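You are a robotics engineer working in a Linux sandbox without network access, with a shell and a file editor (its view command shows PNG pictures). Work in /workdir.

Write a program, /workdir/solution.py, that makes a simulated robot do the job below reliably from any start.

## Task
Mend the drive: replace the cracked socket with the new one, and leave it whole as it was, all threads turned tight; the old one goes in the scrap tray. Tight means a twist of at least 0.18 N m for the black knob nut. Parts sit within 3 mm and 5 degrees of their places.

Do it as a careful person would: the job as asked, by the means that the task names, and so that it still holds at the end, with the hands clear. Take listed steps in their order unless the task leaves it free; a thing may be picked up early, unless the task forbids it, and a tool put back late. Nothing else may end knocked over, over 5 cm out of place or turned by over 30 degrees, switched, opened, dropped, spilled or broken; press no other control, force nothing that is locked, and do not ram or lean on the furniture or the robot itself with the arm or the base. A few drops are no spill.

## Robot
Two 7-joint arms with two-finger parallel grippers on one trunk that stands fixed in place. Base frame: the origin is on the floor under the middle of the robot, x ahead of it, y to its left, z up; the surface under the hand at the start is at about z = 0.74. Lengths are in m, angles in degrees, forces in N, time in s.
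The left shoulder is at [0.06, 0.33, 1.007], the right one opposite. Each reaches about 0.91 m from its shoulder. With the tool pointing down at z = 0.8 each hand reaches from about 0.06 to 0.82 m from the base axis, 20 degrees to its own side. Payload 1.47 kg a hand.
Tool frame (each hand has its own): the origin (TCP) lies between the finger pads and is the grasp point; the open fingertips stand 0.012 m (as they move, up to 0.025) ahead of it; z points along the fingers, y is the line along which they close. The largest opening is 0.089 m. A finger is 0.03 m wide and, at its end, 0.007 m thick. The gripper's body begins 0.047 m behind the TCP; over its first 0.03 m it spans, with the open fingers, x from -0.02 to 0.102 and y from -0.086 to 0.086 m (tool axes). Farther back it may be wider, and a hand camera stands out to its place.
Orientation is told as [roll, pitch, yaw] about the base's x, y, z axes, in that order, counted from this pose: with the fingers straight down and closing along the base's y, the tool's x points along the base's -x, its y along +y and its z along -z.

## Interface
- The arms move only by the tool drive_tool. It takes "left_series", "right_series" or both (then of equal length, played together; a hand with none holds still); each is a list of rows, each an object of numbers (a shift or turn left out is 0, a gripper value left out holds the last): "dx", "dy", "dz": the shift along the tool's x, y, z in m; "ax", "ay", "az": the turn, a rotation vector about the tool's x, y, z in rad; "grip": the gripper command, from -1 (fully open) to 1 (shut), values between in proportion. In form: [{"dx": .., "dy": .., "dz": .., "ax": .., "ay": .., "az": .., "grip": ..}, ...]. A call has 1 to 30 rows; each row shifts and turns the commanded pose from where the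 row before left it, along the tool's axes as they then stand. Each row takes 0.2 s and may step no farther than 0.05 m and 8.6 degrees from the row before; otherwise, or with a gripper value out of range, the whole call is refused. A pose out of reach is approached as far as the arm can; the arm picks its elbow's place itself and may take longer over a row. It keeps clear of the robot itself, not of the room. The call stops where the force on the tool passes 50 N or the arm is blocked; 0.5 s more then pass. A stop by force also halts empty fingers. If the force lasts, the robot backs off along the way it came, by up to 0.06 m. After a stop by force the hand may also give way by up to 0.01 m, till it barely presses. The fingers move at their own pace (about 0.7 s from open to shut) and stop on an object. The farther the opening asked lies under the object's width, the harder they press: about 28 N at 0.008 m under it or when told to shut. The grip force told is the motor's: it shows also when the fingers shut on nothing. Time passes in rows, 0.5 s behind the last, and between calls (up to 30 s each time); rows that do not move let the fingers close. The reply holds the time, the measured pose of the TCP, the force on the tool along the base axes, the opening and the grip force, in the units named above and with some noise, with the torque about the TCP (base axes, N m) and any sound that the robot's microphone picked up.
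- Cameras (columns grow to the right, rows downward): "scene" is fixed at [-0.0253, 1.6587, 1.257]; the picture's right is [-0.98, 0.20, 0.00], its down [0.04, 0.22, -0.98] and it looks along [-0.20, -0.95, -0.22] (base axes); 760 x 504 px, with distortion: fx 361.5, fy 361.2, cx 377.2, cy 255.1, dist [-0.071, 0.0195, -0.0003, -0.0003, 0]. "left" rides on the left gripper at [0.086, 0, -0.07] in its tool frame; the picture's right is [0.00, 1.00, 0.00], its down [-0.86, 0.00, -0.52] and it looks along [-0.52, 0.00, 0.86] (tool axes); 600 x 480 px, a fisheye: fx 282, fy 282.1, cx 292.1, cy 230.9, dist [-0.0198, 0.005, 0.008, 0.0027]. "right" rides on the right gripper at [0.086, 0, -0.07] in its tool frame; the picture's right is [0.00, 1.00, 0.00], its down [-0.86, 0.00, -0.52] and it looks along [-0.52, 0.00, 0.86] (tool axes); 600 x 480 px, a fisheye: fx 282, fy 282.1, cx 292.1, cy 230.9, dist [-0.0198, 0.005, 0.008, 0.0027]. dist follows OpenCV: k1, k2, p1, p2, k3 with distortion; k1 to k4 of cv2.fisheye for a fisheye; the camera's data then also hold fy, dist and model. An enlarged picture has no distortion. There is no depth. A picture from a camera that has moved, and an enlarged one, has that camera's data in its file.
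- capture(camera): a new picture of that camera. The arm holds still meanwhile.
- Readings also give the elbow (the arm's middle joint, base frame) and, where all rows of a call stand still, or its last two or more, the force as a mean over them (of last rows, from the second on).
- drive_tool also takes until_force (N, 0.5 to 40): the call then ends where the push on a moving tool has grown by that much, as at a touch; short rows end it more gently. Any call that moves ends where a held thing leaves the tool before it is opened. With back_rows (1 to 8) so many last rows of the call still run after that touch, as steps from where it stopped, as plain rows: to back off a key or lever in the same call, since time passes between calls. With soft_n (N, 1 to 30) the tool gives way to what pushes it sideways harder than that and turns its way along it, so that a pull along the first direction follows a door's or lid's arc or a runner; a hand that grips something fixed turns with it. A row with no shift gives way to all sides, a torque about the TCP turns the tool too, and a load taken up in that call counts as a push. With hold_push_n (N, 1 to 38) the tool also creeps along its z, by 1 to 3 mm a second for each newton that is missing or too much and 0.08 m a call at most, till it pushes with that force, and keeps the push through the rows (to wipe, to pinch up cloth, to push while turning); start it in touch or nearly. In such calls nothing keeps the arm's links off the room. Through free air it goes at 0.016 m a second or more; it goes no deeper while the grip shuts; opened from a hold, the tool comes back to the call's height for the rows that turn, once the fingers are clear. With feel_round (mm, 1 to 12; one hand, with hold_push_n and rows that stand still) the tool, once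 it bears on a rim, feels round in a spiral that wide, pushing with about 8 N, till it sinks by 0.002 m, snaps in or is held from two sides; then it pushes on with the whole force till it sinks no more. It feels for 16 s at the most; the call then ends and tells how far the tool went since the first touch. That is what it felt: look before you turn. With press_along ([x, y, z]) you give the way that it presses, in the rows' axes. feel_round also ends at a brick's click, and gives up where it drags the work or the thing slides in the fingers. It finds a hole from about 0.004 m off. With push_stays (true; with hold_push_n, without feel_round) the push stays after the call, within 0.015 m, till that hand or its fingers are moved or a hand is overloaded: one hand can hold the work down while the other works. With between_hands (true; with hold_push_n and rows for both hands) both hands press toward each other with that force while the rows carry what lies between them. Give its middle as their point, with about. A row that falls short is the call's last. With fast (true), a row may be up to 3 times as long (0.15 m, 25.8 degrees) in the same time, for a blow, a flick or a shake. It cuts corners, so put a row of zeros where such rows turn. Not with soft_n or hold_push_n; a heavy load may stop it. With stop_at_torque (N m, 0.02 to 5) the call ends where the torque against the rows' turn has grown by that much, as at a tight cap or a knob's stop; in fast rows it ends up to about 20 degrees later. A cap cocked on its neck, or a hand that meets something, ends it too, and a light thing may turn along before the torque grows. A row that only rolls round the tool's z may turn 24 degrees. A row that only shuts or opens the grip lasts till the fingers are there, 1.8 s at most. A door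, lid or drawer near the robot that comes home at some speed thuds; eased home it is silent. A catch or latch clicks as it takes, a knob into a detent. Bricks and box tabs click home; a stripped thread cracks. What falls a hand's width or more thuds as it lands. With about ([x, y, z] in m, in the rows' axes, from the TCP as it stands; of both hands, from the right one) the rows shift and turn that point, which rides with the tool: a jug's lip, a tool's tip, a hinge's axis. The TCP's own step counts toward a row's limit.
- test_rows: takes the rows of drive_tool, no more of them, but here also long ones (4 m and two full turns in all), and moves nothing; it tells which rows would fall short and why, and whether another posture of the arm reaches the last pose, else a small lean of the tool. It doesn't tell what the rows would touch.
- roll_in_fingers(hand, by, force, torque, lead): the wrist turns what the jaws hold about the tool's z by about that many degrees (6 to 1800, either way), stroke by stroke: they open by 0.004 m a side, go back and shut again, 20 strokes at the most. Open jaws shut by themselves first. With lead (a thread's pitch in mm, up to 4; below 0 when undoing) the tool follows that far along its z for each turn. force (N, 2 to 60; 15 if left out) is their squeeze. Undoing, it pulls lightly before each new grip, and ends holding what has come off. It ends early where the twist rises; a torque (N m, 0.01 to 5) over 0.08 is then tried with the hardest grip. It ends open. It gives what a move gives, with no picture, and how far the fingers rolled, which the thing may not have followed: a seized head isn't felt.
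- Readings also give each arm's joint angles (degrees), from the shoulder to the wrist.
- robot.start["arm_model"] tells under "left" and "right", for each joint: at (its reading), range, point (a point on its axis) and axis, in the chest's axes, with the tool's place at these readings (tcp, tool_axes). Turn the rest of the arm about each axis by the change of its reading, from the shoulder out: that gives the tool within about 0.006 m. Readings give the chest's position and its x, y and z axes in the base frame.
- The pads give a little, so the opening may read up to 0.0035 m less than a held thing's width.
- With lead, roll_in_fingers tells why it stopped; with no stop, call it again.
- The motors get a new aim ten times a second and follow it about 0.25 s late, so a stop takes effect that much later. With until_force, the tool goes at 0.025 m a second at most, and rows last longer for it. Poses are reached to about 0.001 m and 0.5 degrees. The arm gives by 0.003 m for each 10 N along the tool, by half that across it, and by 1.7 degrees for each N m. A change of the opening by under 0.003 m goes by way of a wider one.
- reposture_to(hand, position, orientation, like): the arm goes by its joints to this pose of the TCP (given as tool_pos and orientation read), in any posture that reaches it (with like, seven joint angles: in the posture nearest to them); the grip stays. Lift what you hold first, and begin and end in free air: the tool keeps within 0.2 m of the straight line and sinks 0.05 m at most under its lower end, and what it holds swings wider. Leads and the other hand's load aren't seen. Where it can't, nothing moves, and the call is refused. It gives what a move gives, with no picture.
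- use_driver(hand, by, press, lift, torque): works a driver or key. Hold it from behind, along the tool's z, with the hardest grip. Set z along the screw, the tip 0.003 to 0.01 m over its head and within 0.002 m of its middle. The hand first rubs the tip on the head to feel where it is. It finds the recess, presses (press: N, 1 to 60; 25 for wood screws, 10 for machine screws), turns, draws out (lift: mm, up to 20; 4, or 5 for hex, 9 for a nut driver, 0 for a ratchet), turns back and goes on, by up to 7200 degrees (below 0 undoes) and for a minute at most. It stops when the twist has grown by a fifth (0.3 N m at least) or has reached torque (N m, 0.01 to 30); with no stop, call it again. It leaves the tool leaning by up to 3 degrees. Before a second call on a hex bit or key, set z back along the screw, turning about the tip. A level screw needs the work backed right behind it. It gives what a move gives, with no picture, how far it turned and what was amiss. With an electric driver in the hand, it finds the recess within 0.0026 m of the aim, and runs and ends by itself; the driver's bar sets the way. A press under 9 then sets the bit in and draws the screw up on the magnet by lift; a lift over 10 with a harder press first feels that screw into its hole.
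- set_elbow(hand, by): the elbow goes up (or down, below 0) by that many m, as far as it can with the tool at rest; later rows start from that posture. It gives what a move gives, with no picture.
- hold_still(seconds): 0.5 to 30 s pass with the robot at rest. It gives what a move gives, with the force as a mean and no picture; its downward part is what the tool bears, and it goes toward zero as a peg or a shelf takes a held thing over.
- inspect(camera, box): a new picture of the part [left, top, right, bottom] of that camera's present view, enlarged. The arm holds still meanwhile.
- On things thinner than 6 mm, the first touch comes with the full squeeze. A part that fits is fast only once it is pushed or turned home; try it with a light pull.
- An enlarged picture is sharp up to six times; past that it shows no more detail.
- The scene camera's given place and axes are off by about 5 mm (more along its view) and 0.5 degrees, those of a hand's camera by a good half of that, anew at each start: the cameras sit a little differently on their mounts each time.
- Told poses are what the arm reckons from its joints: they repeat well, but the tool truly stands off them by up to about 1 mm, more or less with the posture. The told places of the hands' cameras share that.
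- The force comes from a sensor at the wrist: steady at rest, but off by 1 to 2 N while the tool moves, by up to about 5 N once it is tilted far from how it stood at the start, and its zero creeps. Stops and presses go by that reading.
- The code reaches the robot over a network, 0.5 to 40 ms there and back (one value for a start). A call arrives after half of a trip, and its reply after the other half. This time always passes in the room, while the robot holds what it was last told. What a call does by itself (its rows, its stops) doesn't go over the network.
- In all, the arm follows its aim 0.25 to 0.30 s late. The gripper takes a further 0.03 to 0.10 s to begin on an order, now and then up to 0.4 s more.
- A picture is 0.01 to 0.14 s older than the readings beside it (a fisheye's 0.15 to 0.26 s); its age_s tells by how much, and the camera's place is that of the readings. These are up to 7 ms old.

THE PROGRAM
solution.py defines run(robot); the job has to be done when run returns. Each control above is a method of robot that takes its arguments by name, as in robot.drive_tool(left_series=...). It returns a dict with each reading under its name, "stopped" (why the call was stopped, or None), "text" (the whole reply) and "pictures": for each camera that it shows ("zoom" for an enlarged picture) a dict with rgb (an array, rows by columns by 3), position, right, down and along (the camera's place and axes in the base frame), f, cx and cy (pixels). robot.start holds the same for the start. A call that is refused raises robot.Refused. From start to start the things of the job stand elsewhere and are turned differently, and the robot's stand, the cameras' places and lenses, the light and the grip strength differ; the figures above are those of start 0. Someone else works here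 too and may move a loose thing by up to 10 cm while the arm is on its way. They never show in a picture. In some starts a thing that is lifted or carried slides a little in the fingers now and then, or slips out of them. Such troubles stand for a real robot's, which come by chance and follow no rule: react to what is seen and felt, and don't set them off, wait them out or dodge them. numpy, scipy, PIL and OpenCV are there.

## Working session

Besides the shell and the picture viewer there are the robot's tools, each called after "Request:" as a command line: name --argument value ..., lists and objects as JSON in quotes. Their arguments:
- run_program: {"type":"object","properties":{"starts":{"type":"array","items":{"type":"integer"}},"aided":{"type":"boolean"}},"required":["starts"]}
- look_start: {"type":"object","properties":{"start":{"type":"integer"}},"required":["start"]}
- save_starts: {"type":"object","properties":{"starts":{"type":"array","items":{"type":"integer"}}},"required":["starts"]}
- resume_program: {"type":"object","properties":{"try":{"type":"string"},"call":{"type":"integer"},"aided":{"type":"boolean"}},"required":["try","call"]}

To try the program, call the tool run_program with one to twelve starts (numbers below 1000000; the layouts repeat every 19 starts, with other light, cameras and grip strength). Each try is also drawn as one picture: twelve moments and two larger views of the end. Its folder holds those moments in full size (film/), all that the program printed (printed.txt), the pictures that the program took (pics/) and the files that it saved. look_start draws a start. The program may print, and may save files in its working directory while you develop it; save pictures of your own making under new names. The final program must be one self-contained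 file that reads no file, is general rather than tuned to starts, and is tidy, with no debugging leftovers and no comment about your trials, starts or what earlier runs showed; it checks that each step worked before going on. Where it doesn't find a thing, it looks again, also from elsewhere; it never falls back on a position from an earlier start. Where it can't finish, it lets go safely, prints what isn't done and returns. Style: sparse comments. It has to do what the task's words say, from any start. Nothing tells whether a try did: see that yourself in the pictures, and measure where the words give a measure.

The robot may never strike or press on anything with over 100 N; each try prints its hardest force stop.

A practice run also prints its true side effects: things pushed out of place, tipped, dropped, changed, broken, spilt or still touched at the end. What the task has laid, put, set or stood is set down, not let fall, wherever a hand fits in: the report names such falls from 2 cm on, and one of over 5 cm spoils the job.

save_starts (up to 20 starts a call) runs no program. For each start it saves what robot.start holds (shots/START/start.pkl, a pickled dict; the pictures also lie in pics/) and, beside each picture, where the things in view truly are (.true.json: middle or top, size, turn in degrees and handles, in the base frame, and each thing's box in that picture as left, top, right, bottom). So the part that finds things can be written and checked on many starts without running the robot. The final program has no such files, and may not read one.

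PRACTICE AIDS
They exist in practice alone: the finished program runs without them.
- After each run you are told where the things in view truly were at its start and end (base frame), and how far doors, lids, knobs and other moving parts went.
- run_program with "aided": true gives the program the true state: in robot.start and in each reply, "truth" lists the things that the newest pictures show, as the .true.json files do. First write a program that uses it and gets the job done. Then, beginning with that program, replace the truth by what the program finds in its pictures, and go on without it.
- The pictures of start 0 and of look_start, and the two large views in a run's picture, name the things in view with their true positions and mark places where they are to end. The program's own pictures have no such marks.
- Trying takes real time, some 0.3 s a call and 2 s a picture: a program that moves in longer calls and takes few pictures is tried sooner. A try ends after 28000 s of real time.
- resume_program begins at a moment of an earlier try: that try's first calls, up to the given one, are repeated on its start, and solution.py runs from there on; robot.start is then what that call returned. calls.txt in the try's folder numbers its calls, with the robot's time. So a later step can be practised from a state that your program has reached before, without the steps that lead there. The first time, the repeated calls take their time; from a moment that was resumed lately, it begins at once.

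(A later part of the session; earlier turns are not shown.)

```bash
cd /workdir; wc -l src/*; ls runs | tail -5; cat src/i_job.py
```

```text
  114 src/a_head.py
  149 src/b_solid.py
   59 src/c_parts.py
  241 src/d_view.py
  247 src/e_find.py
  237 src/f_arm.py
  123 src/g_parts.py
  184 src/h_scene.py
  489 src/i_job.py
 1843 total
029_start130
029_start131
029_start132
029_start133
029_start134
# ---------------------------------------------------------------- the job

LOOK_DISTANCE = 0.07
PITCH, TIGHT = 1 * MM, 0.3


class Strokes:
    """Turns a nut on its stud, stroke by stroke; angles count anticlockwise from above."""

    def __init__(self, arm, nut, opening):
        """The fingers are round the nut, whose pose is given in the base frame."""
        self.arm, self.start, self.opening, self.turned = arm, arm.pose, opening, 0.0
        self.nut = inv(self.start) @ nut
        straight = lean_of(self.start) < 2
        self.axis = -UP if straight else self.nut[:3, 2]
        self.stroke, self.step = (180, 22.5) if straight else (90, 8.2)
        self.about = apply(self.nut, 0.014 * UP)

    def winding(self, degrees, step=90):
        count = max(1, int(np.ceil(abs(degrees) / min(step, self.step))))
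        return [row(np.r_[0, 0, 0, self.axis * np.radians(degrees / count)])] * count

    def rising(self, height):
        return [row(np.r_[self.axis * height, 0, 0, 0])]

    def play(self, rows, **options):
        return self.arm.drive(rows, about=self.about.tolist(), **options)

    def wind(self, way):
        """One stroke, giving way to the stud. Tells whether it ran freely."""
        if way > 0:
            return self.play([grip_row(0)] + self.winding(self.stroke) + [STILL] * 2, soft_n=1)
        return self.play([grip_row(0)] + self.winding(-self.stroke, 12) + [STILL] * 2, soft_n=1, stop_at_torque=0.1)

    def holds_on(self):
        """Pull lightly. Tells whether the thread holds the nut; if not, it stays lifted."""
        height = self.arm.pose[2, 3]
        self.play(self.rising(0.004) + [STILL] * 2)
        if self.arm.pose[2, 3] - height > 0.0018:
            return False
        self.play(self.rising(-0.004))
        return True

    def swung(self, way):
        angle = way * yaw_of(self.arm.pose @ inv(self.start))
        return way * ((angle + 60) % 360 - 60)

    def regrip(self, way):
        """Open and go back to the start of the stroke, at the height that the nut has reached."""
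        angle = self.swung(way)
        self.turned += angle
        self.play([grip_row(self.opening)] + self.winding(-angle) + self.rising(PITCH * angle / 360) + [STILL])
        self.arm.settle(raised(self.start, PITCH * self.turned / 360))

    def twist(self):
        return self.arm.read("moment")[2] - np.cross(self.arm.pose[:3, :3] @ self.about, self.arm.read("wrist_force"))[2]

    def tighten(self):
        """Turn on in small steps. Tells whether the twist has reached the tight value."""
        idle = self.twist()
        self.arm.grip(0)
        for _ in range(20):
            self.play(self.winding(-3))
            if self.twist() - idle > TIGHT:
                return True
        return False


class Job(Scene):
    def __init__(self, robot):
        super().__init__(robot)
        self.failed_holds = []

    def steps(self):
        yield "find the drive, the new socket and the scrap tray", self.survey
        for part in self.covers:
            yield f"take off the {part.name}", partial(self.carry, part, None, None)
        yield "put the cracked socket in the scrap tray", partial(self.carry, self.old, self.tray_places, self.scrap)
        for part in [self.new] + self.covers[::-1]:
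            yield f"fit the {part.name}", partial(self.carry, part, self.seat_places, self.install)

    # Planning

    def clear(self, tool, opening, part, on_drive=False):
        """Whether the hand has room at this pose, with all things but the part."""
        hand = hand_shape(round(opening / MM), True)
        in_tray = not part.held and self.over(self.tray, part)
        margins = {self.drive: -0.001 if on_drive else 0.0015, self.tray: -0.0005 if in_tray else 0.006}
        return self.bench.headroom(apply(tool, hand.skin)) > 0.0005 and all(
            gap(body.shape, body.T, hand, tool) > margins.get(body, 0.003) for body in self.bodies(part))

    def limb_clear(self, arm, tool, part):
        """Whether the wrist and forearm, which come down with a tipped hand, have room too."""
        if lean_of(tool) < TIPPED:
            return True
        limb = np.vstack([arm.limb(tool), arm.limb(backed(tool, LOOK_DISTANCE))])
        underside = (limb[:, None] + level(circle(0, 0, 0.05, 8), -0.04)).reshape(-1, 3)
        return self.bench.headroom(underside) > 0 and all(
            body.shape.distance(apply(inv(body.T), limb)).min() > 0.08 for body in self.bodies(part))

    def stations(self, part, T, tool, way):
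        """The tool's poses for working on the part at T; on a stud they span a stroke that way round."""
        stroke = 0 if not part.threaded else 180 if lean_of(T @ tool) < 2 else 90
        return [T @ flat(0, 0, 0, angle) @ tool for angle in np.linspace(0, way * stroke, 3 if way * stroke else 1)]

    def approach(self, tool):
        """Poses on the way by which the hand comes to a part."""
        return [backed(tool, 0.03), backed(tool, LOOK_DISTANCE), raised(backed(tool, LOOK_DISTANCE), 0.04)]

    def deliveries(self, arm, part, hold, places):
        """The places to which this hold can bring the part, easiest first, each as (strain, place, the tool's poses)."""
        to_seat, options = places == self.seat_places, []
        for T in places(part):
            if lean_of(T @ hold.tool) < (22 if to_seat else 33):
                tools = self.stations(part, T, hold.tool, -to_seat)
                options.append((max(arm.strain(tool, not part.held) for tool in tools), T, tools))
        return sorted((option for option in options if option[0] < np.inf), key=lambda option: option[0])

    def best_place(self, arm, part, hold, places):
        return next((T for _, T, tools in self.deliveries(arm, part, hold, places)[:12]
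                     if all(self.clear(tool, hold.opening, part, places == self.seat_places) for tool in tools)), None)

    def plan(self, part, places=None, way=1):
        """An arm and a hold that take the part to one of the places or, without any, to the bench."""
        seated, options = self.seated(part), []
        for hold, arm in product(part.holds(), self.arms):
            tools = self.stations(part, part.T, hold.tool, way * seated)
            cost = hold.cost + max(map(arm.strain, tools)) + 100 * (arm is not self.main)
            cost += sum(400 for distance, angle in (apart(tools[0], T) for T in self.failed_holds) if distance < 0.015 and angle < 25)
            if cost < np.inf and places:
                cost += min((strain for strain, *_ in self.deliveries(arm, part, hold, places)), default=np.inf)
            elif cost < np.inf and not seated:
                cost += 3 * part.attitudes(hold.tool, hold.opening)[0][0]
            options.append((cost, arm, hold, tools))
        for cost, arm, hold, tools in sorted(options, key=lambda option: option[0]):
            if (cost < np.inf and gap(part.shape, np.eye(4), hand_shape(round(hold.opening / MM), True), hold.tool) > 0
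                    and all(self.clear(tool, hold.opening, part, seated) for tool in tools + self.approach(tools[0]))
                    and (seated or self.clear(tools[0], hold.width, part)) and self.limb_clear(arm, tools[0], part)
                    and (not places or self.best_place(arm, part, hold, places) is not None)):
                return arm, hold
        return None

    def seat_places(self, part):
        seat = levelled(self.drive.T @ part.seat)
        return [seat @ flat(0, 0, 0, yaw) for yaw in (range(0, 360, 20) if part.threaded else [0])]

    def tray_places(self, part):
        down = -(self.holder(part).pose @ part.T if part.held else part.T)[2, :3]
        rest = part.shape.resting(min(part.rests(), key=lambda R: angle_between(-R[2], down)))
        rest = shifted(rest, -apply(rest, part.shape.middle) * [1, 1, 0])
        return [flat(*self.tray.T[:2, 3], BENCH + 0.004, yaw_of(self.tray.T) + yaw) @ rest for yaw in range(0, 360, 15)]

    def holder(self, part):
        return next(arm for arm in self.arms if arm.load is part)

    def bare_places(self, arm, rest, taker):
        """The places on the bench where the load can be put down in this attitude, roomy and near ones first."""
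        part, tool, bench = arm.load, inv(arm.load.T), self.bench
        tall, tipped = np.ptp(apply(rest, part.shape.corners)[:, 2]) > 0.06, lean_of(rest @ tool) > TIPPED
        room = bench.room([(body, (0.11 if tall else 0.03) if body in (self.new, self.tray) else 0.0) for body in self.bodies(part)])
        spots = np.stack(np.meshgrid(bench.XS[::3], bench.YS[::3]), -1).reshape(-1, 2)
        for user in (arm, taker):
            spots = spots[np.abs(np.linalg.norm(spots - user.shoulder[:2], axis=1) - 0.47) < 0.2]
        here, options = arm.pose @ part.T, []
        for swing in range(-180, 180, 15 if tipped else 30):
            T = flat(0, 0, BENCH, yaw_of(here @ inv(rest)) + swing) @ rest
            free = room[bench.cells(spots[:, None] + apply(T, part.shape.skin[::5])[:, :2])].min(1)
            costs = (np.linalg.norm(spots - here[:2, 3], axis=1) + abs(swing) / 1500 - 8 * np.minimum(free, 0.08 if tipped else 0.055)
                     - 2 * np.minimum(bench.edge[bench.cells(spots)], 0.12))
            usable = ((costs[k], shifted(T, (*spots[k], 0))) for k in np.argsort(costs)[:400] if free[k] > 0.015)
            strained = ((cost, arm.strain(T @ tool), T) for cost, T in usable)
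            options += islice(((cost + strain / 400, T) for cost, strain, T in strained if strain < (76 if tipped else 68)), 0, 40, 4)
        return (T for _, T in sorted(options, key=lambda option: option[0]) if self.limb_clear(arm, T @ tool, part)
                and all(self.clear(at, arm.hold.opening, part) for at in [T @ tool] + self.approach(T @ tool)))

    def parking_place(self, arm, places):
        """A place on the bench for the load, if possible such that it can go on from there to the places."""
        part = arm.load
        taker = self.nearest_arm(self.tray.T[:3, 3]) if places == self.tray_places else self.main
        for (_, rest), user in product(part.attitudes(inv(part.T), arm.hold.opening), (taker, arm)):
            options = list(islice(self.bare_places(arm, rest, user), 25))
            if options:
                return next((T for T in options if not places or tilt_of(T) > 3 or self.plan(part.placed(T), places)), options[0])
        raise Trouble(f"there is no room on the bench for the {part.name}")

    def slides(self, part):
        """The shifts by which a part can slide to where a hand could grip it, shortest first."""
        def gaps(shift):
            T = shifted(part.T, shift)
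            room = [gap(part.shape, T, body.shape, body.T) for body in self.bodies(part)]
            return np.array(room + [self.bench.headroom(apply(T, part.shape.skin)) + 0.003])

        least = np.minimum(gaps(0), 0.002) - 0.002
        for distance, heading in product((0.012, 0.025, 0.05, 0.08), range(0, 360, 20)):
            shift = turn(UP, heading) @ X * distance
            if (all((gaps(share * shift) > least).all() for share in (1, 0.7, 0.4, 0.2))
                    and self.plan(part.placed(shifted(part.T, 0.7 * shift))) and self.plan(part.placed(shifted(part.T, shift)))):
                yield shift

    def presses(self, part):
        """The ways to put the shut fingertips on top of a part, as (arm, pose)."""
        inside = apply(part.T, part.shape.filling)
        middle, skin = inside.mean(0), apply(part.T, part.shape.skin)
        spots = [middle] + [(middle + 2 * point) / 3 for point in inside[:4]]
        leans = [np.eye(3)] + [turn(turn(UP, heading) @ X, lean) for lean in (17, 33) for heading in range(0, 360, 45)]
        for lean, spot, yaw in product(leans, spots, range(0, 360, 15)):
            top = skin[np.hypot(*(skin - spot)[:, :2].T) < 0.016, 2].max(initial=spot[2])
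            R = lean @ turn(UP, yaw) @ DOWN
            lowest_edge = np.r_[-np.array([0.015, 0.007]) * np.sign(R[2, :2].round(1)), tip_reach(0)]
            tool = pose(np.r_[spot[:2], top] - R @ lowest_edge, R)
            yield from ((arm, tool) for arm in self.arms if self.can_press(arm, tool, part))

    def can_press(self, arm, tool, part):
        return arm.strain(tool) < 80 and self.clear(tool, 0.001, part)

    # Handling

    def carry(self, part, places, deliver):
        """Deliver a part to one of the places, or without any to the bench, whatever befalls it on the way."""
        if part.fixed:
            self.set_fixed(part, False)
        upset = False
        for _ in range(18):
            try:
                if upset:
                    self.recover(places)
                upset = False
                for body in (self.drive, self.tray):
                    if body.lost:
                        self.hunt(body, 0.2, 0.3)
                if part.lost and not self.locate(part):
                    break
                if not places and self.on_bench(part):
                    return
                arm, hold = (places and self.plan(part, places)) or self.plan(part) or (None, None)
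                if arm is None and part is self.old and self.over(self.tray, part, -0.015):
                    return
                if arm is None:
                    self.drag(part)
                    continue
                self.failed_holds.append(part.T @ hold.tool)
                self.pick(arm, part, hold)
                self.failed_holds.pop()
                place = self.best_place(arm, part, hold._replace(tool=inv(part.T)), places) if places else None
                if place is not None:
                    return deliver(arm, part, place)
                self.park(arm, places)
            except (Trouble, self.robot.Refused) as trouble:
                print(f"{part.name}: {trouble}")
                upset = True
        raise Trouble(f"the {part.name} could not be moved")

    def recover(self, places=None):
        """After a mishap: put down what is still held, and draw the hands back."""
        for arm in self.arms:
            if arm.load:
                arm.feel(arm.within_reach(raised(arm.pose, 0.015)), force=15)
                self.park(arm, places)
            elif arm.pose[2, 3] < TRAVEL_HEIGHT - 0.02:
                if arm.read("grip_force") > 3:
                    arm.grip(arm.width + 0.009)
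                with suppress(Trouble):
                    arm.move(arm.within_reach(backed(arm.pose, 0.03)), pace=0.015)
                arm.move(*arm.way_up(arm.pose, TRAVEL_HEIGHT))

    def drag(self, part):
        """Put the fingertips on a part that no hand can grip, and slide it out into the open."""
        part.lost = True
        ways = list(islice(self.presses(part), 40))
        for shift in self.slides(part) if ways else ():
            for arm, tool in ways:
                if all(self.can_press(arm, shifted(tool, offset), part) for offset in (shift, 0.03 * UP, 0.06 * UP, shift + 0.04 * UP)):
                    self.call_up(arm)
                    arm.travel(arm.within_reach(raised(tool, 0.1)), 0.003)
                    if not self.lower(arm, raised(tool, 0.006)):
                        raise Trouble("the fingers met something on the way to it")
                    if not arm.feel(raised(tool, -0.009), force=3):
                        rows = [STILL] * 4 + rows_through(arm.pose, [shifted(arm.pose, shift)], 0.004)
                        arm.drive(rows, hold_push_n=7, press_along=(-arm.pose[2, :3]).tolist())
                    part.T = shifted(part.T, shift)
                    return arm.move(arm.within_reach(raised(arm.pose, 0.03)), pace=0.015)
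        raise Trouble("no hand can get at it")

    def reach_for(self, arm, part, hold):
        """Bring the open fingers round a part, looking on the way and again on arrival."""
        self.call_up(arm)
        arm.travel(arm.within_reach(backed(part.T @ hold.tool, LOOK_DISTANCE)), hold.opening)
        self.measure_part(arm, part)
        before, target = part.T, part.T @ hold.tool
        if not arm.feel(arm.within_reach(backed(target, 0.035)), target):
            part.lost = True
            raise Trouble("the fingers met something on the way to it")
        self.measure(arm, {part: ON_DRIVE}, part.corners(), (3, 1.5, 1))
        self.confirm(part, before, 0.4, 0.004)
        part.T = shifted(before, (part.T[:3, 3] - before[:3, 3]) * [1, 1, 0])
        arm.settle(part.T @ hold.tool)

    def pick(self, arm, part, hold):
        self.reach_for(arm, part, hold)
        seated = self.seated(part)
        if seated and part.threaded:
            self.unscrew(arm, part, hold)
        arm.grip(0)
        if abs(arm.width - hold.width) > 0.006:
            part.lost = True
            raise Trouble("the fingers missed it")
        arm.take(part, hold)
        start = arm.pose
        if not arm.feel(arm.within_reach(raised(start, 0.01 + (part.guided if seated else 0.005))), force=15):
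            arm.feel(start, force=15)
            self.release(arm, lost=True)
            raise Trouble("it does not come loose")
        if not self.measure_held(arm):
            raise Trouble("it does not sit in the fingers as it should")

    def unscrew(self, arm, nut, hold):
        strokes = Strokes(arm, nut.T, hold.opening)
        while strokes.turned < 9 * 360:
            strokes.wind(1)
            if not strokes.holds_on():
                nut.T = arm.pose @ strokes.nut
                return
            strokes.regrip(1)
            nut.T = raised(nut.T, PITCH * strokes.stroke / 360)
        raise Trouble("it does not come off its thread")

    def convey(self, arm, target):
        """Carry the load, just clear of all that is in the way, until it hovers over the target."""
        if max(lean_of(arm.pose), lean_of(target)) > TIPPED:
            return arm.hover(target, TRAVEL_HEIGHT + arm.load.shape.radius / 2)
        skyline = self.bench.skyline(self.bodies(arm.load))
        points = np.vstack([hand_shape(round(arm.width / MM), True).skin, apply(arm.load.T, arm.load.shape.skin)])
        poses = arm.crossing(target)
        needed = [T[2, 3] + (skyline[self.bench.cells(apply(T, points))] - apply(T, points)[:, 2]).max() for T in poses]
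        heights = [min(max(needed[max(0, k - 1):k + 2]), BENCH + 0.29) for k in range(len(poses))]
        poses = [arm.within_reach(raised(T, height - T[2, 3])) for T, height in zip(poses, heights)]
        arm.move(*arm.way_up(arm.pose, heights[0]), *poses[1:], pace=0.04)

    def lower(self, arm, target):
        """Come down on the target from wherever the hand hovers. Tells whether the way was free."""
        return arm.feel(*arm.way_up(target, arm.pose[2, 3])[::-1], target)

    def release(self, arm, lost=False):
        part, tool = arm.load, arm.pose
        arm.leave(lost)
        arm.grip(arm.hold.opening)
        arm.move(*(arm.within_reach(backed(tool, distance)) for distance in (0.025, LOOK_DISTANCE)), pace=0.015)

    def set_down(self, arm, place, seen=True):
        """Lower the load until it stands, and let go. A load that is tipped is let go just over the bench."""
        part = arm.load
        target, tipped = place @ inv(part.T), lean_of(place @ inv(part.T)) > TIPPED
        if not self.lower(arm, raised(target, 0.005)):
            if arm.pose[2, 3] - target[2, 3] > (0.012 if seen else 0.05):
                raise Trouble("something is in the way where it is to be put down")
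        elif arm.feel(raised(target, -0.001 if tipped else -0.02), force=3, pace=0.002) and not tipped:
            raise Trouble("it found nothing to stand on")
        steady = any(angle_between(down, -place[2, :3]) < 5 for down in (-UP, *part.shape.footings))
        self.release(arm, lost=not (seen and steady))

    def park(self, arm, places):
        part = arm.load
        place, usable = self.parking_place(arm, places), self.bench.usable
        self.bench.usable = usable & ~self.bench.under(apply(place, part.shape.corners))  # stays out of use if this fails
        self.convey(arm, place @ inv(part.T))
        self.set_down(arm, place, self.measure_held(arm))
        self.bench.usable = usable
        if not part.lost:
            self.measure_part(arm, part)

    def scrap(self, arm, part, place):
        before = self.tray.T
        self.convey(arm, place @ inv(part.T))
        seen = self.measure_held(arm, [self.tray.corners()], {self.tray: ON_BENCH})
        self.confirm(self.tray, before, 0.3, 0.01)
        self.set_down(arm, shifted(place, (self.tray.T[:3, 3] - before[:3, 3]) * [1, 1, 0]), seen)
        before = self.tray.T
        self.measure(arm, {self.tray: ON_BENCH, part: ANYHOW}, self.tray.corners())
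        self.confirm(self.tray, before, 0.3, 0.01)
        self.confirm(part, part.T, 0.3, 1)
        part.lost = False

    def install(self, arm, part, place):
        seat = inv(levelled(self.drive.T)) @ place

        def aim(height):
            return raised(levelled(self.drive.T) @ seat, height) @ inv(part.T)

        def sight():
            before = self.drive.T
            seen = self.measure_held(arm, [apply(before @ seat @ inv(part.T), part.corners(1.3))], {self.drive: ON_BENCH})
            self.confirm(self.drive, before, 0.45, 0.02)
            if not seen or arm.strain(aim(0), False) == np.inf or not self.clear(aim(0), arm.width, part, True):
                raise Trouble("it has slid in the fingers")

        self.convey(arm, aim(0))
        sight()
        enter, silent, arm.snapped = self.start_thread if part.threaded else self.push_home, 0, False
        for attempt in range(5):
            if not self.lower(arm, aim(part.guided + 0.004)):
                raise Trouble("something is in the way of its seat")
            sight()
            arm.settle(aim(part.guided + 0.003))
            deep = enter(arm, aim(0), attempt > 0)
            if deep and (arm.snapped or not part.snaps):
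                break
            arm.feel(raised(arm.pose, aim(part.guided + 0.004)[2, 3] - arm.pose[2, 3]), force=15)
            silent += deep
            if silent == 2:
                part.T = part.T @ part.twin(90)  # its sides look alike, but only one of them snaps in
                raise Trouble("it does not snap in with this side up")
        else:
            raise Trouble("it does not go in")
        self.release(arm)
        if part.snaps and not arm.snapped:
            raise Trouble("it has popped out again")
        if part.threaded:
            self.measure_part(arm, part)
            arm = self.screw_down(part)
        if not self.sits_right(arm, part):
            raise Trouble("it does not sit right")
        self.set_fixed(part, True)

    def push_home(self, arm, home, search):
        """Press the load into its seat. Tells whether it went all the way."""
        def left():
            return arm.pose[2, 3] - home[2, 3]

        aside = shifted(home, 0.002 * self.drive.T[:3, 0])  # the spring pack has to pass the motor's tall hook
        detour = [raised(aside, 0.013), raised(aside, 0.008), raised(home, 0.006)] if arm.load.snaps else []
        arm.feel(*detour, raised(home, -0.004), force=8, pace=0.002)
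        if search and left() > 0.003:
            arm.feel_round()
        if left() < 0.004 and not arm.snapped:
            arm.feel(raised(arm.pose, -0.014), force=12, pace=0.001)
        return left() < 0.0027

    def start_thread(self, arm, home, search):
        """Set the held nut on its stud and turn it until the thread holds it."""
        strokes = Strokes(arm, arm.pose @ arm.load.T, arm.hold.opening)
        arm.feel(raised(home, arm.load.guided - 0.004), force=3, pace=0.001)
        if search:
            arm.feel_round()
        for _ in range(3):
            strokes.play(strokes.rising(-0.001) + strokes.winding(-strokes.stroke, 12) + strokes.rising(0.002), stop_at_torque=0.1)
            if strokes.holds_on():
                return True
            strokes.play(strokes.winding(-strokes.swung(-1)) + strokes.rising(-0.005))
        return False

    def screw_down(self, nut):
        """Turn a nut that is on its thread until it is tight. Gives the arm that did it."""
        arm, hold = self.plan(nut, way=-1) or (None, None)
        if arm is None:
            raise Trouble("no hand can turn it")
        self.reach_for(arm, nut, hold)
        strokes, high = Strokes(arm, nut.T, hold.opening), nut.T
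        while strokes.turned > -9 * 360:
            free = strokes.wind(-1)
            strokes.regrip(-1)
            nut.T = raised(high, PITCH * strokes.turned / 360)
            if not free:
                if strokes.tighten():
                    arm.take(nut, hold)
                    self.release(arm)
                    return arm
                strokes.regrip(-1)
        raise Trouble("it does not turn tight")


def run(robot):
    job = Job(robot)
    steps = list(job.steps())
    for done, (name, step) in enumerate(steps):
        try:
            step()
        except (Trouble, robot.Refused) as trouble:
            print(f"Stopped: {trouble}. Not done: " + "; ".join(name for name, _ in steps[done:]) + ".")
            break
    else:
        print("The drive is mended.")
    for _ in range(4):
        try:
            job.recover()
            for arm in job.arms:
                arm.rest()
            return
        except (Trouble, robot.Refused) as trouble:
            print(f"Clearing the hands: {trouble}")
```

```bash
cd /workdir; cat src/h_scene.py
```

```text
# ---------------------------------------------------------------- what is where

ON_BENCH = spread((4, 4, 1), (0.3, 0.3, 5))
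ON_DRIVE = spread(2, (1, 1, 3))
ANYHOW = spread(3, 5)
IN_HAND = spread((2, 0.7, 2), (0.7, 2, 1.5))


class Scene:
    """The things on the bench, and the looking that keeps track of them."""

    def __init__(self, robot):
        self.robot, readings = robot, dict(robot.start)
        self.arms = [Arm(robot, side, readings) for side in ("left", "right")]
        self.main = self.arms[0]
        self.parts = drive_parts()
        *self.covers, self.old, self.new = self.parts
        self.frame = frame_shape()
        self.drive = Body("drive", self.frame, flat(0.6, 0, BENCH), "dull")
        self.tray = Body("scrap tray", tray_shape(), flat(0.55, 0, BENCH), "red", (1, 2))
        self.set_fixed(self.new, False)
        self.new.T, self.new.lost, self.tray.lost = self.tray.T, True, True

    def set_fixed(self, part, fixed):
        """Count a part into the drive's shape, or let it be a body of its own."""
        part.fixed, part.T = fixed, self.drive.T @ part.seat
        self.drive.shape = joined([(self.frame, np.eye(4))] + [(p.shape, p.seat) for p in self.parts if p.fixed])

    def bodies(self, but=None):
        return [body for body in [self.drive, self.tray] + [part for part in self.parts if not part.fixed]
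                if body is not but and not body.lost]

    def seated(self, part):
        """Whether a part is on its seat or on the way into it."""
        off = inv(self.drive.T @ part.seat) @ part.T
        return np.hypot(*off[:2, 3]) < 0.005 and -0.004 < off[2, 3] < part.guided + 0.003 and tilt_of(off) < 8

    def over(self, body, part, margin=0.0):
        """Whether the part's middle is within the body's outline as seen from above."""
        middle, corners = apply(inv(body.T) @ part.T, part.shape.middle)[:2], body.shape.corners[:, :2]
        return (corners.min(0) - margin < middle).all() and (middle < corners.max(0) + margin).all()

    def on_bench(self, part):
        return part.corners()[:, 2].min() < BENCH + 0.004 and not any(self.over(body, part) for body in (self.drive, self.tray))

    def survey(self):
        views = [arm.wide for arm in self.arms]
        self.hunt(self.drive, 0.4, 0.3, views)
        self.main = min(self.arms, key=lambda arm: np.linalg.norm(arm.shoulder - self.drive.T[:3, 3]))
        views += self.call_up(self.main)
        for body in (self.tray, self.new):
            self.hunt(body, 0.5, 0.25, views)
        self.bench = BenchMap(views, self.bodies())

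    def make_way(self, arm):
        for other in self.arms:
            if other is not arm:
                other.rest()

    def call_up(self, arm):
        """Clear the way for an arm. The first time, find out how its camera sits, by views all round the drive."""
        self.make_way(arm)
        if arm.calibrated:
            return []
        views = []
        for roll, lean in ((-140, 0), (-50, -18), (40, 8), (135, -15)):
            R = arm.upright(self.drive.T[:3, 3], roll)[:3, :3] @ turn(Y, lean)
            aim = self.drive.T[:3, 3] + R @ (0.05, 0, -0.17)
            arm.travel(arm.within_reach(pose((*aim[:2], TRAVEL_HEIGHT + 0.02), R)))
            views.append(arm.look())
        for _ in range(2):
            self.drive.T = flat(*self.drive.T[:2, 3], BENCH, yaw_of(self.drive.T))
            fit(views, {self.drive: spread((8, 8, 0.1), (0.05, 0.05, 3))}, self.bodies(), (8, 5, 3, 2, 1), calibrate=True)
            if self.drive.match > 0.5:
                arm.calibrated = True
                return views
            arm.mount[:] = 0
            self.hunt(self.drive, 0.15, 0.3, views[-1:])
        raise Trouble("the drive does not look as it should")

    def nearest_arm(self, point):
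        return min(self.arms, key=lambda arm: np.linalg.norm(arm.shoulder - point) - 0.12 * arm.calibrated)

    def view_from(self, arm, point, height, roll, points=None):
        """A picture from beside and above a point."""
        tool = arm.upright((*point[:2], height), roll)
        arm.travel(arm.within_reach(shifted(tool, 0.02 * tool[:3, 0])), max(arm.width, 0.075))
        return arm.look(points)

    def views_round(self, point, height, roll, points=None):
        arm = self.nearest_arm(point)
        self.call_up(arm)
        rolls = sorted((roll - 115, roll, roll + 115), reverse=bool(arm.roll(arm.pose) > 0))
        return [self.view_from(arm, point, height, roll, points) for roll in rolls]

    def hunt(self, body, radius, least, views=()):
        """Find a body that stands upright on the bench, in the given views or else in new ones from all round."""
        centre, others = body.T[:3, 3], self.bodies(body)
        detours = [((0, 0), 100), ((0, -0.5), -100), ((0, 0.5), 100), ((0.4, -0.3), 0), ((-0.4, 0), -140)]
        while not (views and find(views, body, others, centre, radius, least)):
            if not detours:
                raise Trouble(f"the {body.name} is nowhere to be seen")
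            offset, roll = detours.pop(0)
            spot = centre + radius * np.r_[offset, 0]
            arm = self.nearest_arm(spot)
            self.make_way(arm)
            views = [self.view_from(arm, spot, TRAVEL_HEIGHT + 0.04, roll)]
        body.lost = False

    def locate(self, part):
        """Find a part that has slipped or been moved, however it lies. Tells whether it was found."""
        before, others = part.T, self.bodies(part)
        for offset, roll in (((0, 0), 0), ((0, 0), 30), ((0, 0.3), 0), ((0, -0.3), 0), ((0.2, 0), -30)):
            centre = np.r_[before[:2, 3] + offset, BENCH + 0.03]
            views = self.views_round(centre, TRAVEL_HEIGHT + 0.04, roll)
            for spot in Search(views, part, others, self.bench, centre, 0.22).spots()[:2]:
                around = self.bench.under(spot + level(circle(0, 0, 0.09), 0))
                height = max(self.bench.skyline(others)[around].max(), spot[2] + part.shape.radius + 0.04) + 0.03
                frame = spot + np.array(list(product((-1, 1), repeat=3))) * (part.shape.radius + 0.008)
                views = self.views_round(spot, min(height, TRAVEL_HEIGHT), roll, frame)
                if Search(views, part, others, self.bench, spot, max(0.02, part.shape.radius / 2)).settle():
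                    twins = [part.T @ twin for twin in part.twins()]
                    part.T = min(twins, key=lambda T: apart(before, T)[1] + (0 if part.snaps else 4 * tilt_of(T)))
                    part.lost = False
                    return True
        part.T = before
        return False

    def measure(self, arm, doubts, points, reaches=(5, 3, 1.5, 1)):
        view = arm.look(points)
        fit([view], doubts, self.bodies(), reaches)
        return view

    def confirm(self, body, before, least, within):
        if body.match < least or apart(before, body.T)[0] > within:
            body.T, body.lost = before, True
            raise Trouble(f"the {body.name} is not where it was")

    def measure_part(self, arm, part, within=0.008):
        """Look closely at a part that is not in the hand, and at the drive too if it sits there."""
        before = part.T
        if self.seated(part):
            drive = self.drive.T
            view = arm.look(part.corners(1.4))
            if part.threaded:
                sweep([view], part, self.bodies(part), twists((0, 2, 1), (1, 2, 1), (5, 22, 3)), 0.5)
            fit([view], {self.drive: ON_BENCH, part: ON_DRIVE}, self.bodies(), (4, 2.5, 1.5, 1))
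            self.confirm(self.drive, drive, 0.45, 0.02)
        else:
            self.measure(arm, {part: ON_BENCH if tilt_of(part.T) < 3 else ANYHOW}, part.corners())
        self.confirm(part, before, 0.4, within)
        if self.seated(part):
            part.T = levelled(part.T)
        elif tilt_of(part.T) < 3 and self.on_bench(part):
            part.T = flat(*part.T[:2, 3], BENCH, yaw_of(part.T))

    def sits_right(self, arm, part):
        """Look whether a part that has just been fitted is in its place."""
        drive = self.drive.T
        if part.threaded:
            self.measure_part(arm, part)
            return abs(part.T[2, 3] - (self.drive.T @ part.seat)[2, 3]) < 0.0025
        part.T = before = drive @ part.seat
        self.measure(arm, {self.drive: ON_BENCH, part: spread(2, 5)}, part.corners(1.4), (4, 2.5, 1.5, 1))
        self.confirm(self.drive, drive, 0.45, 0.02)
        self.confirm(part, before, 0.4, 0.008)
        off = inv(self.drive.T @ part.seat) @ part.T
        return np.abs(off[:3, 3]).max() < 0.0022 and tilt_of(off) < 2.8 and abs(yaw_of(off)) < 3

    def measure_held(self, arm, beyond=(), doubts=None):
        """Find how the load sits in the fingers, in one picture with whatever else is to be measured."""
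        part, pinch, random = arm.load, UP * (tip_reach(arm.width) - GRIP_DEPTH), np.random.default_rng(0)
        before, others, points = part.T, self.bodies(part), np.vstack([apply(arm.pose, part.corners()), *beyond])
        view = self.measure(arm, {part: IN_HAND, **(doubts or {})}, points, (3, 2, 1.2, 1))
        results, part.T = [(part.match, part.T)], before
        slides = random.normal(0, spread((4.5, 0.4, 4.5), (0, 8, 0)), (12000, 6)) * random.random((12000, 1)) ** 0.5
        slides[::2, 3:] += random.normal(0, 0.35, (6000, 1)) * (before[:3, :3] @ part.axle)
        for part.T in sweep([view], part, others, slides, 1, pinch)[:16]:
            fit([view], {part: 2 * IN_HAND}, others, (2.5, 1.5, 1))
            slide = np.linalg.norm(apply(part.T @ inv(before), pinch) - pinch)
            results.append((part.match - 0.06 - 8 * slide, part.T))
        match, T = max(results, key=lambda result: result[0])
        part.T = T if match >= 0.4 else before
        return match >= 0.4
```

```bash
cd /workdir; cat src/g_parts.py
```

```text
# ---------------------------------------------------------------- parts and the bench

# A place to grip a part, in millimetres in its frame; the fingers close along the axis.
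Grip = namedtuple("Grip", "point axis width opening cost", defaults=[0])
# The tool's pose in the part's frame.
Hold = namedtuple("Hold", "tool width opening cost")
GRIP_DEPTH = 4.5 * MM
LEANS = (0, 5, -5, 9, -9, 13, -13, 19, -19, 30, -30)


class Part(Body):
    """A part of the drive. Its seat is given in the frame's axes; the last `guided` millimetres lead into it.

    Its axle is the line round which it may roll in the fingers.
    """

    def __init__(self, name, shape, seat, guided, grips, tints, folds=(1, 1), axle=UP, threaded=False, snaps=False):
        super().__init__(name, shape, np.eye(4), tints, folds)
        self.seat, self.guided, self.grips, self.axle = pose(np.array(seat) * MM), guided * MM, grips, axle
        self.threaded, self.snaps, self.fixed = threaded, snaps, True

    def placed(self, T):
        """A stand-in for the part, lying at T."""
        trial = copy(self)
        trial.held, trial.T = False, T
        return trial

    def holds(self):
        """The ways to take the part from above, as it lies."""
        lowest = self.corners()[:, 2].min()
        for grip, side, lean in product(self.grips, (1, -1), LEANS):
            y = side * self.T[:3, :3] @ grip.axis
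            if abs(y[2]) < 0.72:
                z = unit(y * y[2] - UP)
                R = np.c_[np.cross(y, z), y, z] @ turn(Y, lean)
                tip = apply(self.T, np.array(grip.point) * MM) + z * GRIP_DEPTH
                tip[2] = max(tip[2], lowest + 0.002 + 0.0155 * abs(R[2, 0]))
                tool = backed(pose(tip, R), tip_reach(grip.width * MM))
                hold = Hold(inv(self.T) @ tool, grip.width * MM, grip.opening * MM, grip.cost + 8 * lean_of(tool))
                yield hold
                if grip.opening > grip.width + 10:
                    yield hold._replace(opening=hold.width + 0.006, cost=hold.cost + 400)

    def attitudes(self, tool, opening):
        """The ways to put the part down with the tool so placed on it, best first, as (cost, pose over the ground).

        It goes upright if the hand can lean far enough; else it is tipped to fall upright, or on a side.
        """
        approach, hand = tool[:3, 2], apply(tool, hand_shape(round(opening / MM), True).corners)
        sides = [side * grip.axis for grip in self.grips if grip.axis[2] == 0 and grip.width < 55 for side in (1, -1)]
        options = [(2000, self.shape.resting(laying(approach)))]
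        for (rank, goal), most in product([(0, -UP)] + [(1, side) for side in sides], (78, 64, 52, 30, 0)):
            lean = min(most, angle_between(approach, goal))
            down = turn(unit(np.cross(approach, goal)), lean) @ approach
            T, left = self.shape.resting(laying(down)), angle_between(down, goal)
            fall = max(0.0, 0.0015 - apply(T, hand)[:, 2].min())
            if fall < 0.019 and (lean < TIPPED or tool[:3, 0] @ down < 0.35):
                options.append((300 * rank + 500 * (left > 30) + 6 * min(left, 40) + 1e4 * fall + lean / 10, raised(T, fall)))
        return sorted(options, key=lambda option: option[0])


def drive_parts():
    """The parts in the order in which they come off, and last the new socket."""
    nut = [Grip((0, 0, 14), turn(UP, angle) @ X, 29, 38) for angle in (22.5, 67.5, 112.5, 157.5)]
    nut.append(Grip((0, 0, 10), UP, 20, 34, 60))
    guard = [Grip((x, 0, 14.5), axis, width, width + 17, 2 * abs(x)) for x in (0, 45, -45) for axis, width in ((Y, 36.6), (UP, 28.6))]
    spring = [Grip((0, 0, 6.8), Y, 11.5, 28), Grip((0, 0, 6.8), UP, 11.5, 28), Grip((0, 0, 6.8), X, 61, 73, 100)]
    motor = [Grip((0, 0, 91.5), Y, 52.5, 70)] + [Grip((0, 0, 60), turn(UP, angle) @ X, 48, 66, 60) for angle in range(0, 180, 20)]
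    keeper = [Grip((0, y, 10.3), axis, width, width + 18, 8 * abs(y)) for y in (0, 24, -24) for axis, width in ((X, 22), (UP, 20))]
    keeper.append(Grip((0, 0, 10), Y, 68, 80, 100))
    socket = [Grip((0, 0, 12), X, 67, 77), Grip((18.5, 0, 10.5), Y, 21.6, 42, 60), Grip((18.5, 0, 9.8), UP, 19.5, 40, 60),
              Grip((-25.5, 0, 12), Y, 16, 30, 250)]
    return [Part("first knob nut", nut_shape(), (-105, 0, 123.7), 6.5, nut, "black grey", (1, 8), threaded=True),
            Part("second knob nut", nut_shape(), (105, 0, 123.7), 6.5, nut, "black grey", (1, 8), threaded=True),
            Part("guard", guard_shape(), (0, 0, 117.9), 12, guard, "grey", (1, 2)),
            Part("spring pack", spring_shape(), (27.5, -48.05, 117.6), 12, spring, "cream", (4, 2), axle=X, snaps=True),
            Part("motor", motor_shape(), (-42.2, 0, 12.4), 15, motor, "black grey"),
            Part("keeper", keeper_shape(), (47.85, 0, 96.8), 16, keeper, "blue", (2, 2)),
            Part("cracked socket", socket_shape(), (29.3, 0, 76.4), 6, socket, "brown"),
            Part("new socket", socket_shape(), (29.3, 0, 76.4), 6, socket, "orange red")]


class BenchMap:
    """Where the bench is bare, and how tall the unknown things on it may be."""
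    CELL = 0.005
    XS, YS = np.arange(0.1, 1.05, CELL), np.arange(-0.8, 0.9, CELL)

    def __init__(self, views, known):
        layers = np.array([layer([view], "other", self.XS, self.YS, BENCH, known) for view in views])
        covered = np.nansum(layers, axis=0) / np.where(np.isnan(layers).all(0), np.nan, np.isfinite(layers).sum(0))
        _, patches, sizes, _ = cv2.connectedComponentsWithStats((covered < 0.4).astype(np.uint8))
        areas = sizes[1:, cv2.CC_STAT_AREA]
        self.bare = np.isin(patches, 1 + np.flatnonzero(areas > 0.2 * areas.max()))
        self.usable, on_bench = self.bare, np.cumsum(self.bare, axis=0) > 0
        self.unknown, self.edge = ~self.bare & ~np.isnan(covered) & on_bench, self.inside(on_bench)
        self.heights = np.clip(2.5 * (self.inside(self.unknown) - 0.012), 0, 0.27)

    def inside(self, mask):
        return cv2.distanceTransform(mask.astype(np.uint8), cv2.DIST_L2, 5) * self.CELL

    def cells(self, points):
        index = np.round((points[..., :2] - [self.XS[0], self.YS[0]]) / self.CELL).astype(int)
        return np.clip(index[..., 0], 0, len(self.XS) - 1), np.clip(index[..., 1], 0, len(self.YS) - 1)

    def under(self, points):
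        outline = cv2.convexHull(np.c_[self.cells(points)[::-1]])
        return cv2.fillConvexPoly(np.zeros(self.bare.shape, np.uint8), outline, 1) > 0

    def headroom(self, points):
        return (points[:, 2] - BENCH - self.heights[self.cells(points)]).min()

    def room(self, margins):
        """For each cell, the distance to the nearest thing, with an extra margin round each of these bodies."""
        return np.min([self.inside(self.usable)] + [self.inside(~self.under(body.corners())) - margin for body, margin in margins], 0)

    def skyline(self, bodies):
        """For each cell, the height at which a thing passes safely over it."""
        tops = np.where(self.unknown, 0.05, 0.012)
        for corners in (apply(body.T, solid.corners) for body in bodies for solid in body.shape.solids):
            tops = np.maximum(tops, self.under(corners) * (corners[:, 2].max() - BENCH))
        return BENCH + np.maximum(self.heights, 0.018 + cv2.dilate(tops, cv2.getStructuringElement(cv2.MORPH_ELLIPSE, (9, 9))))
```

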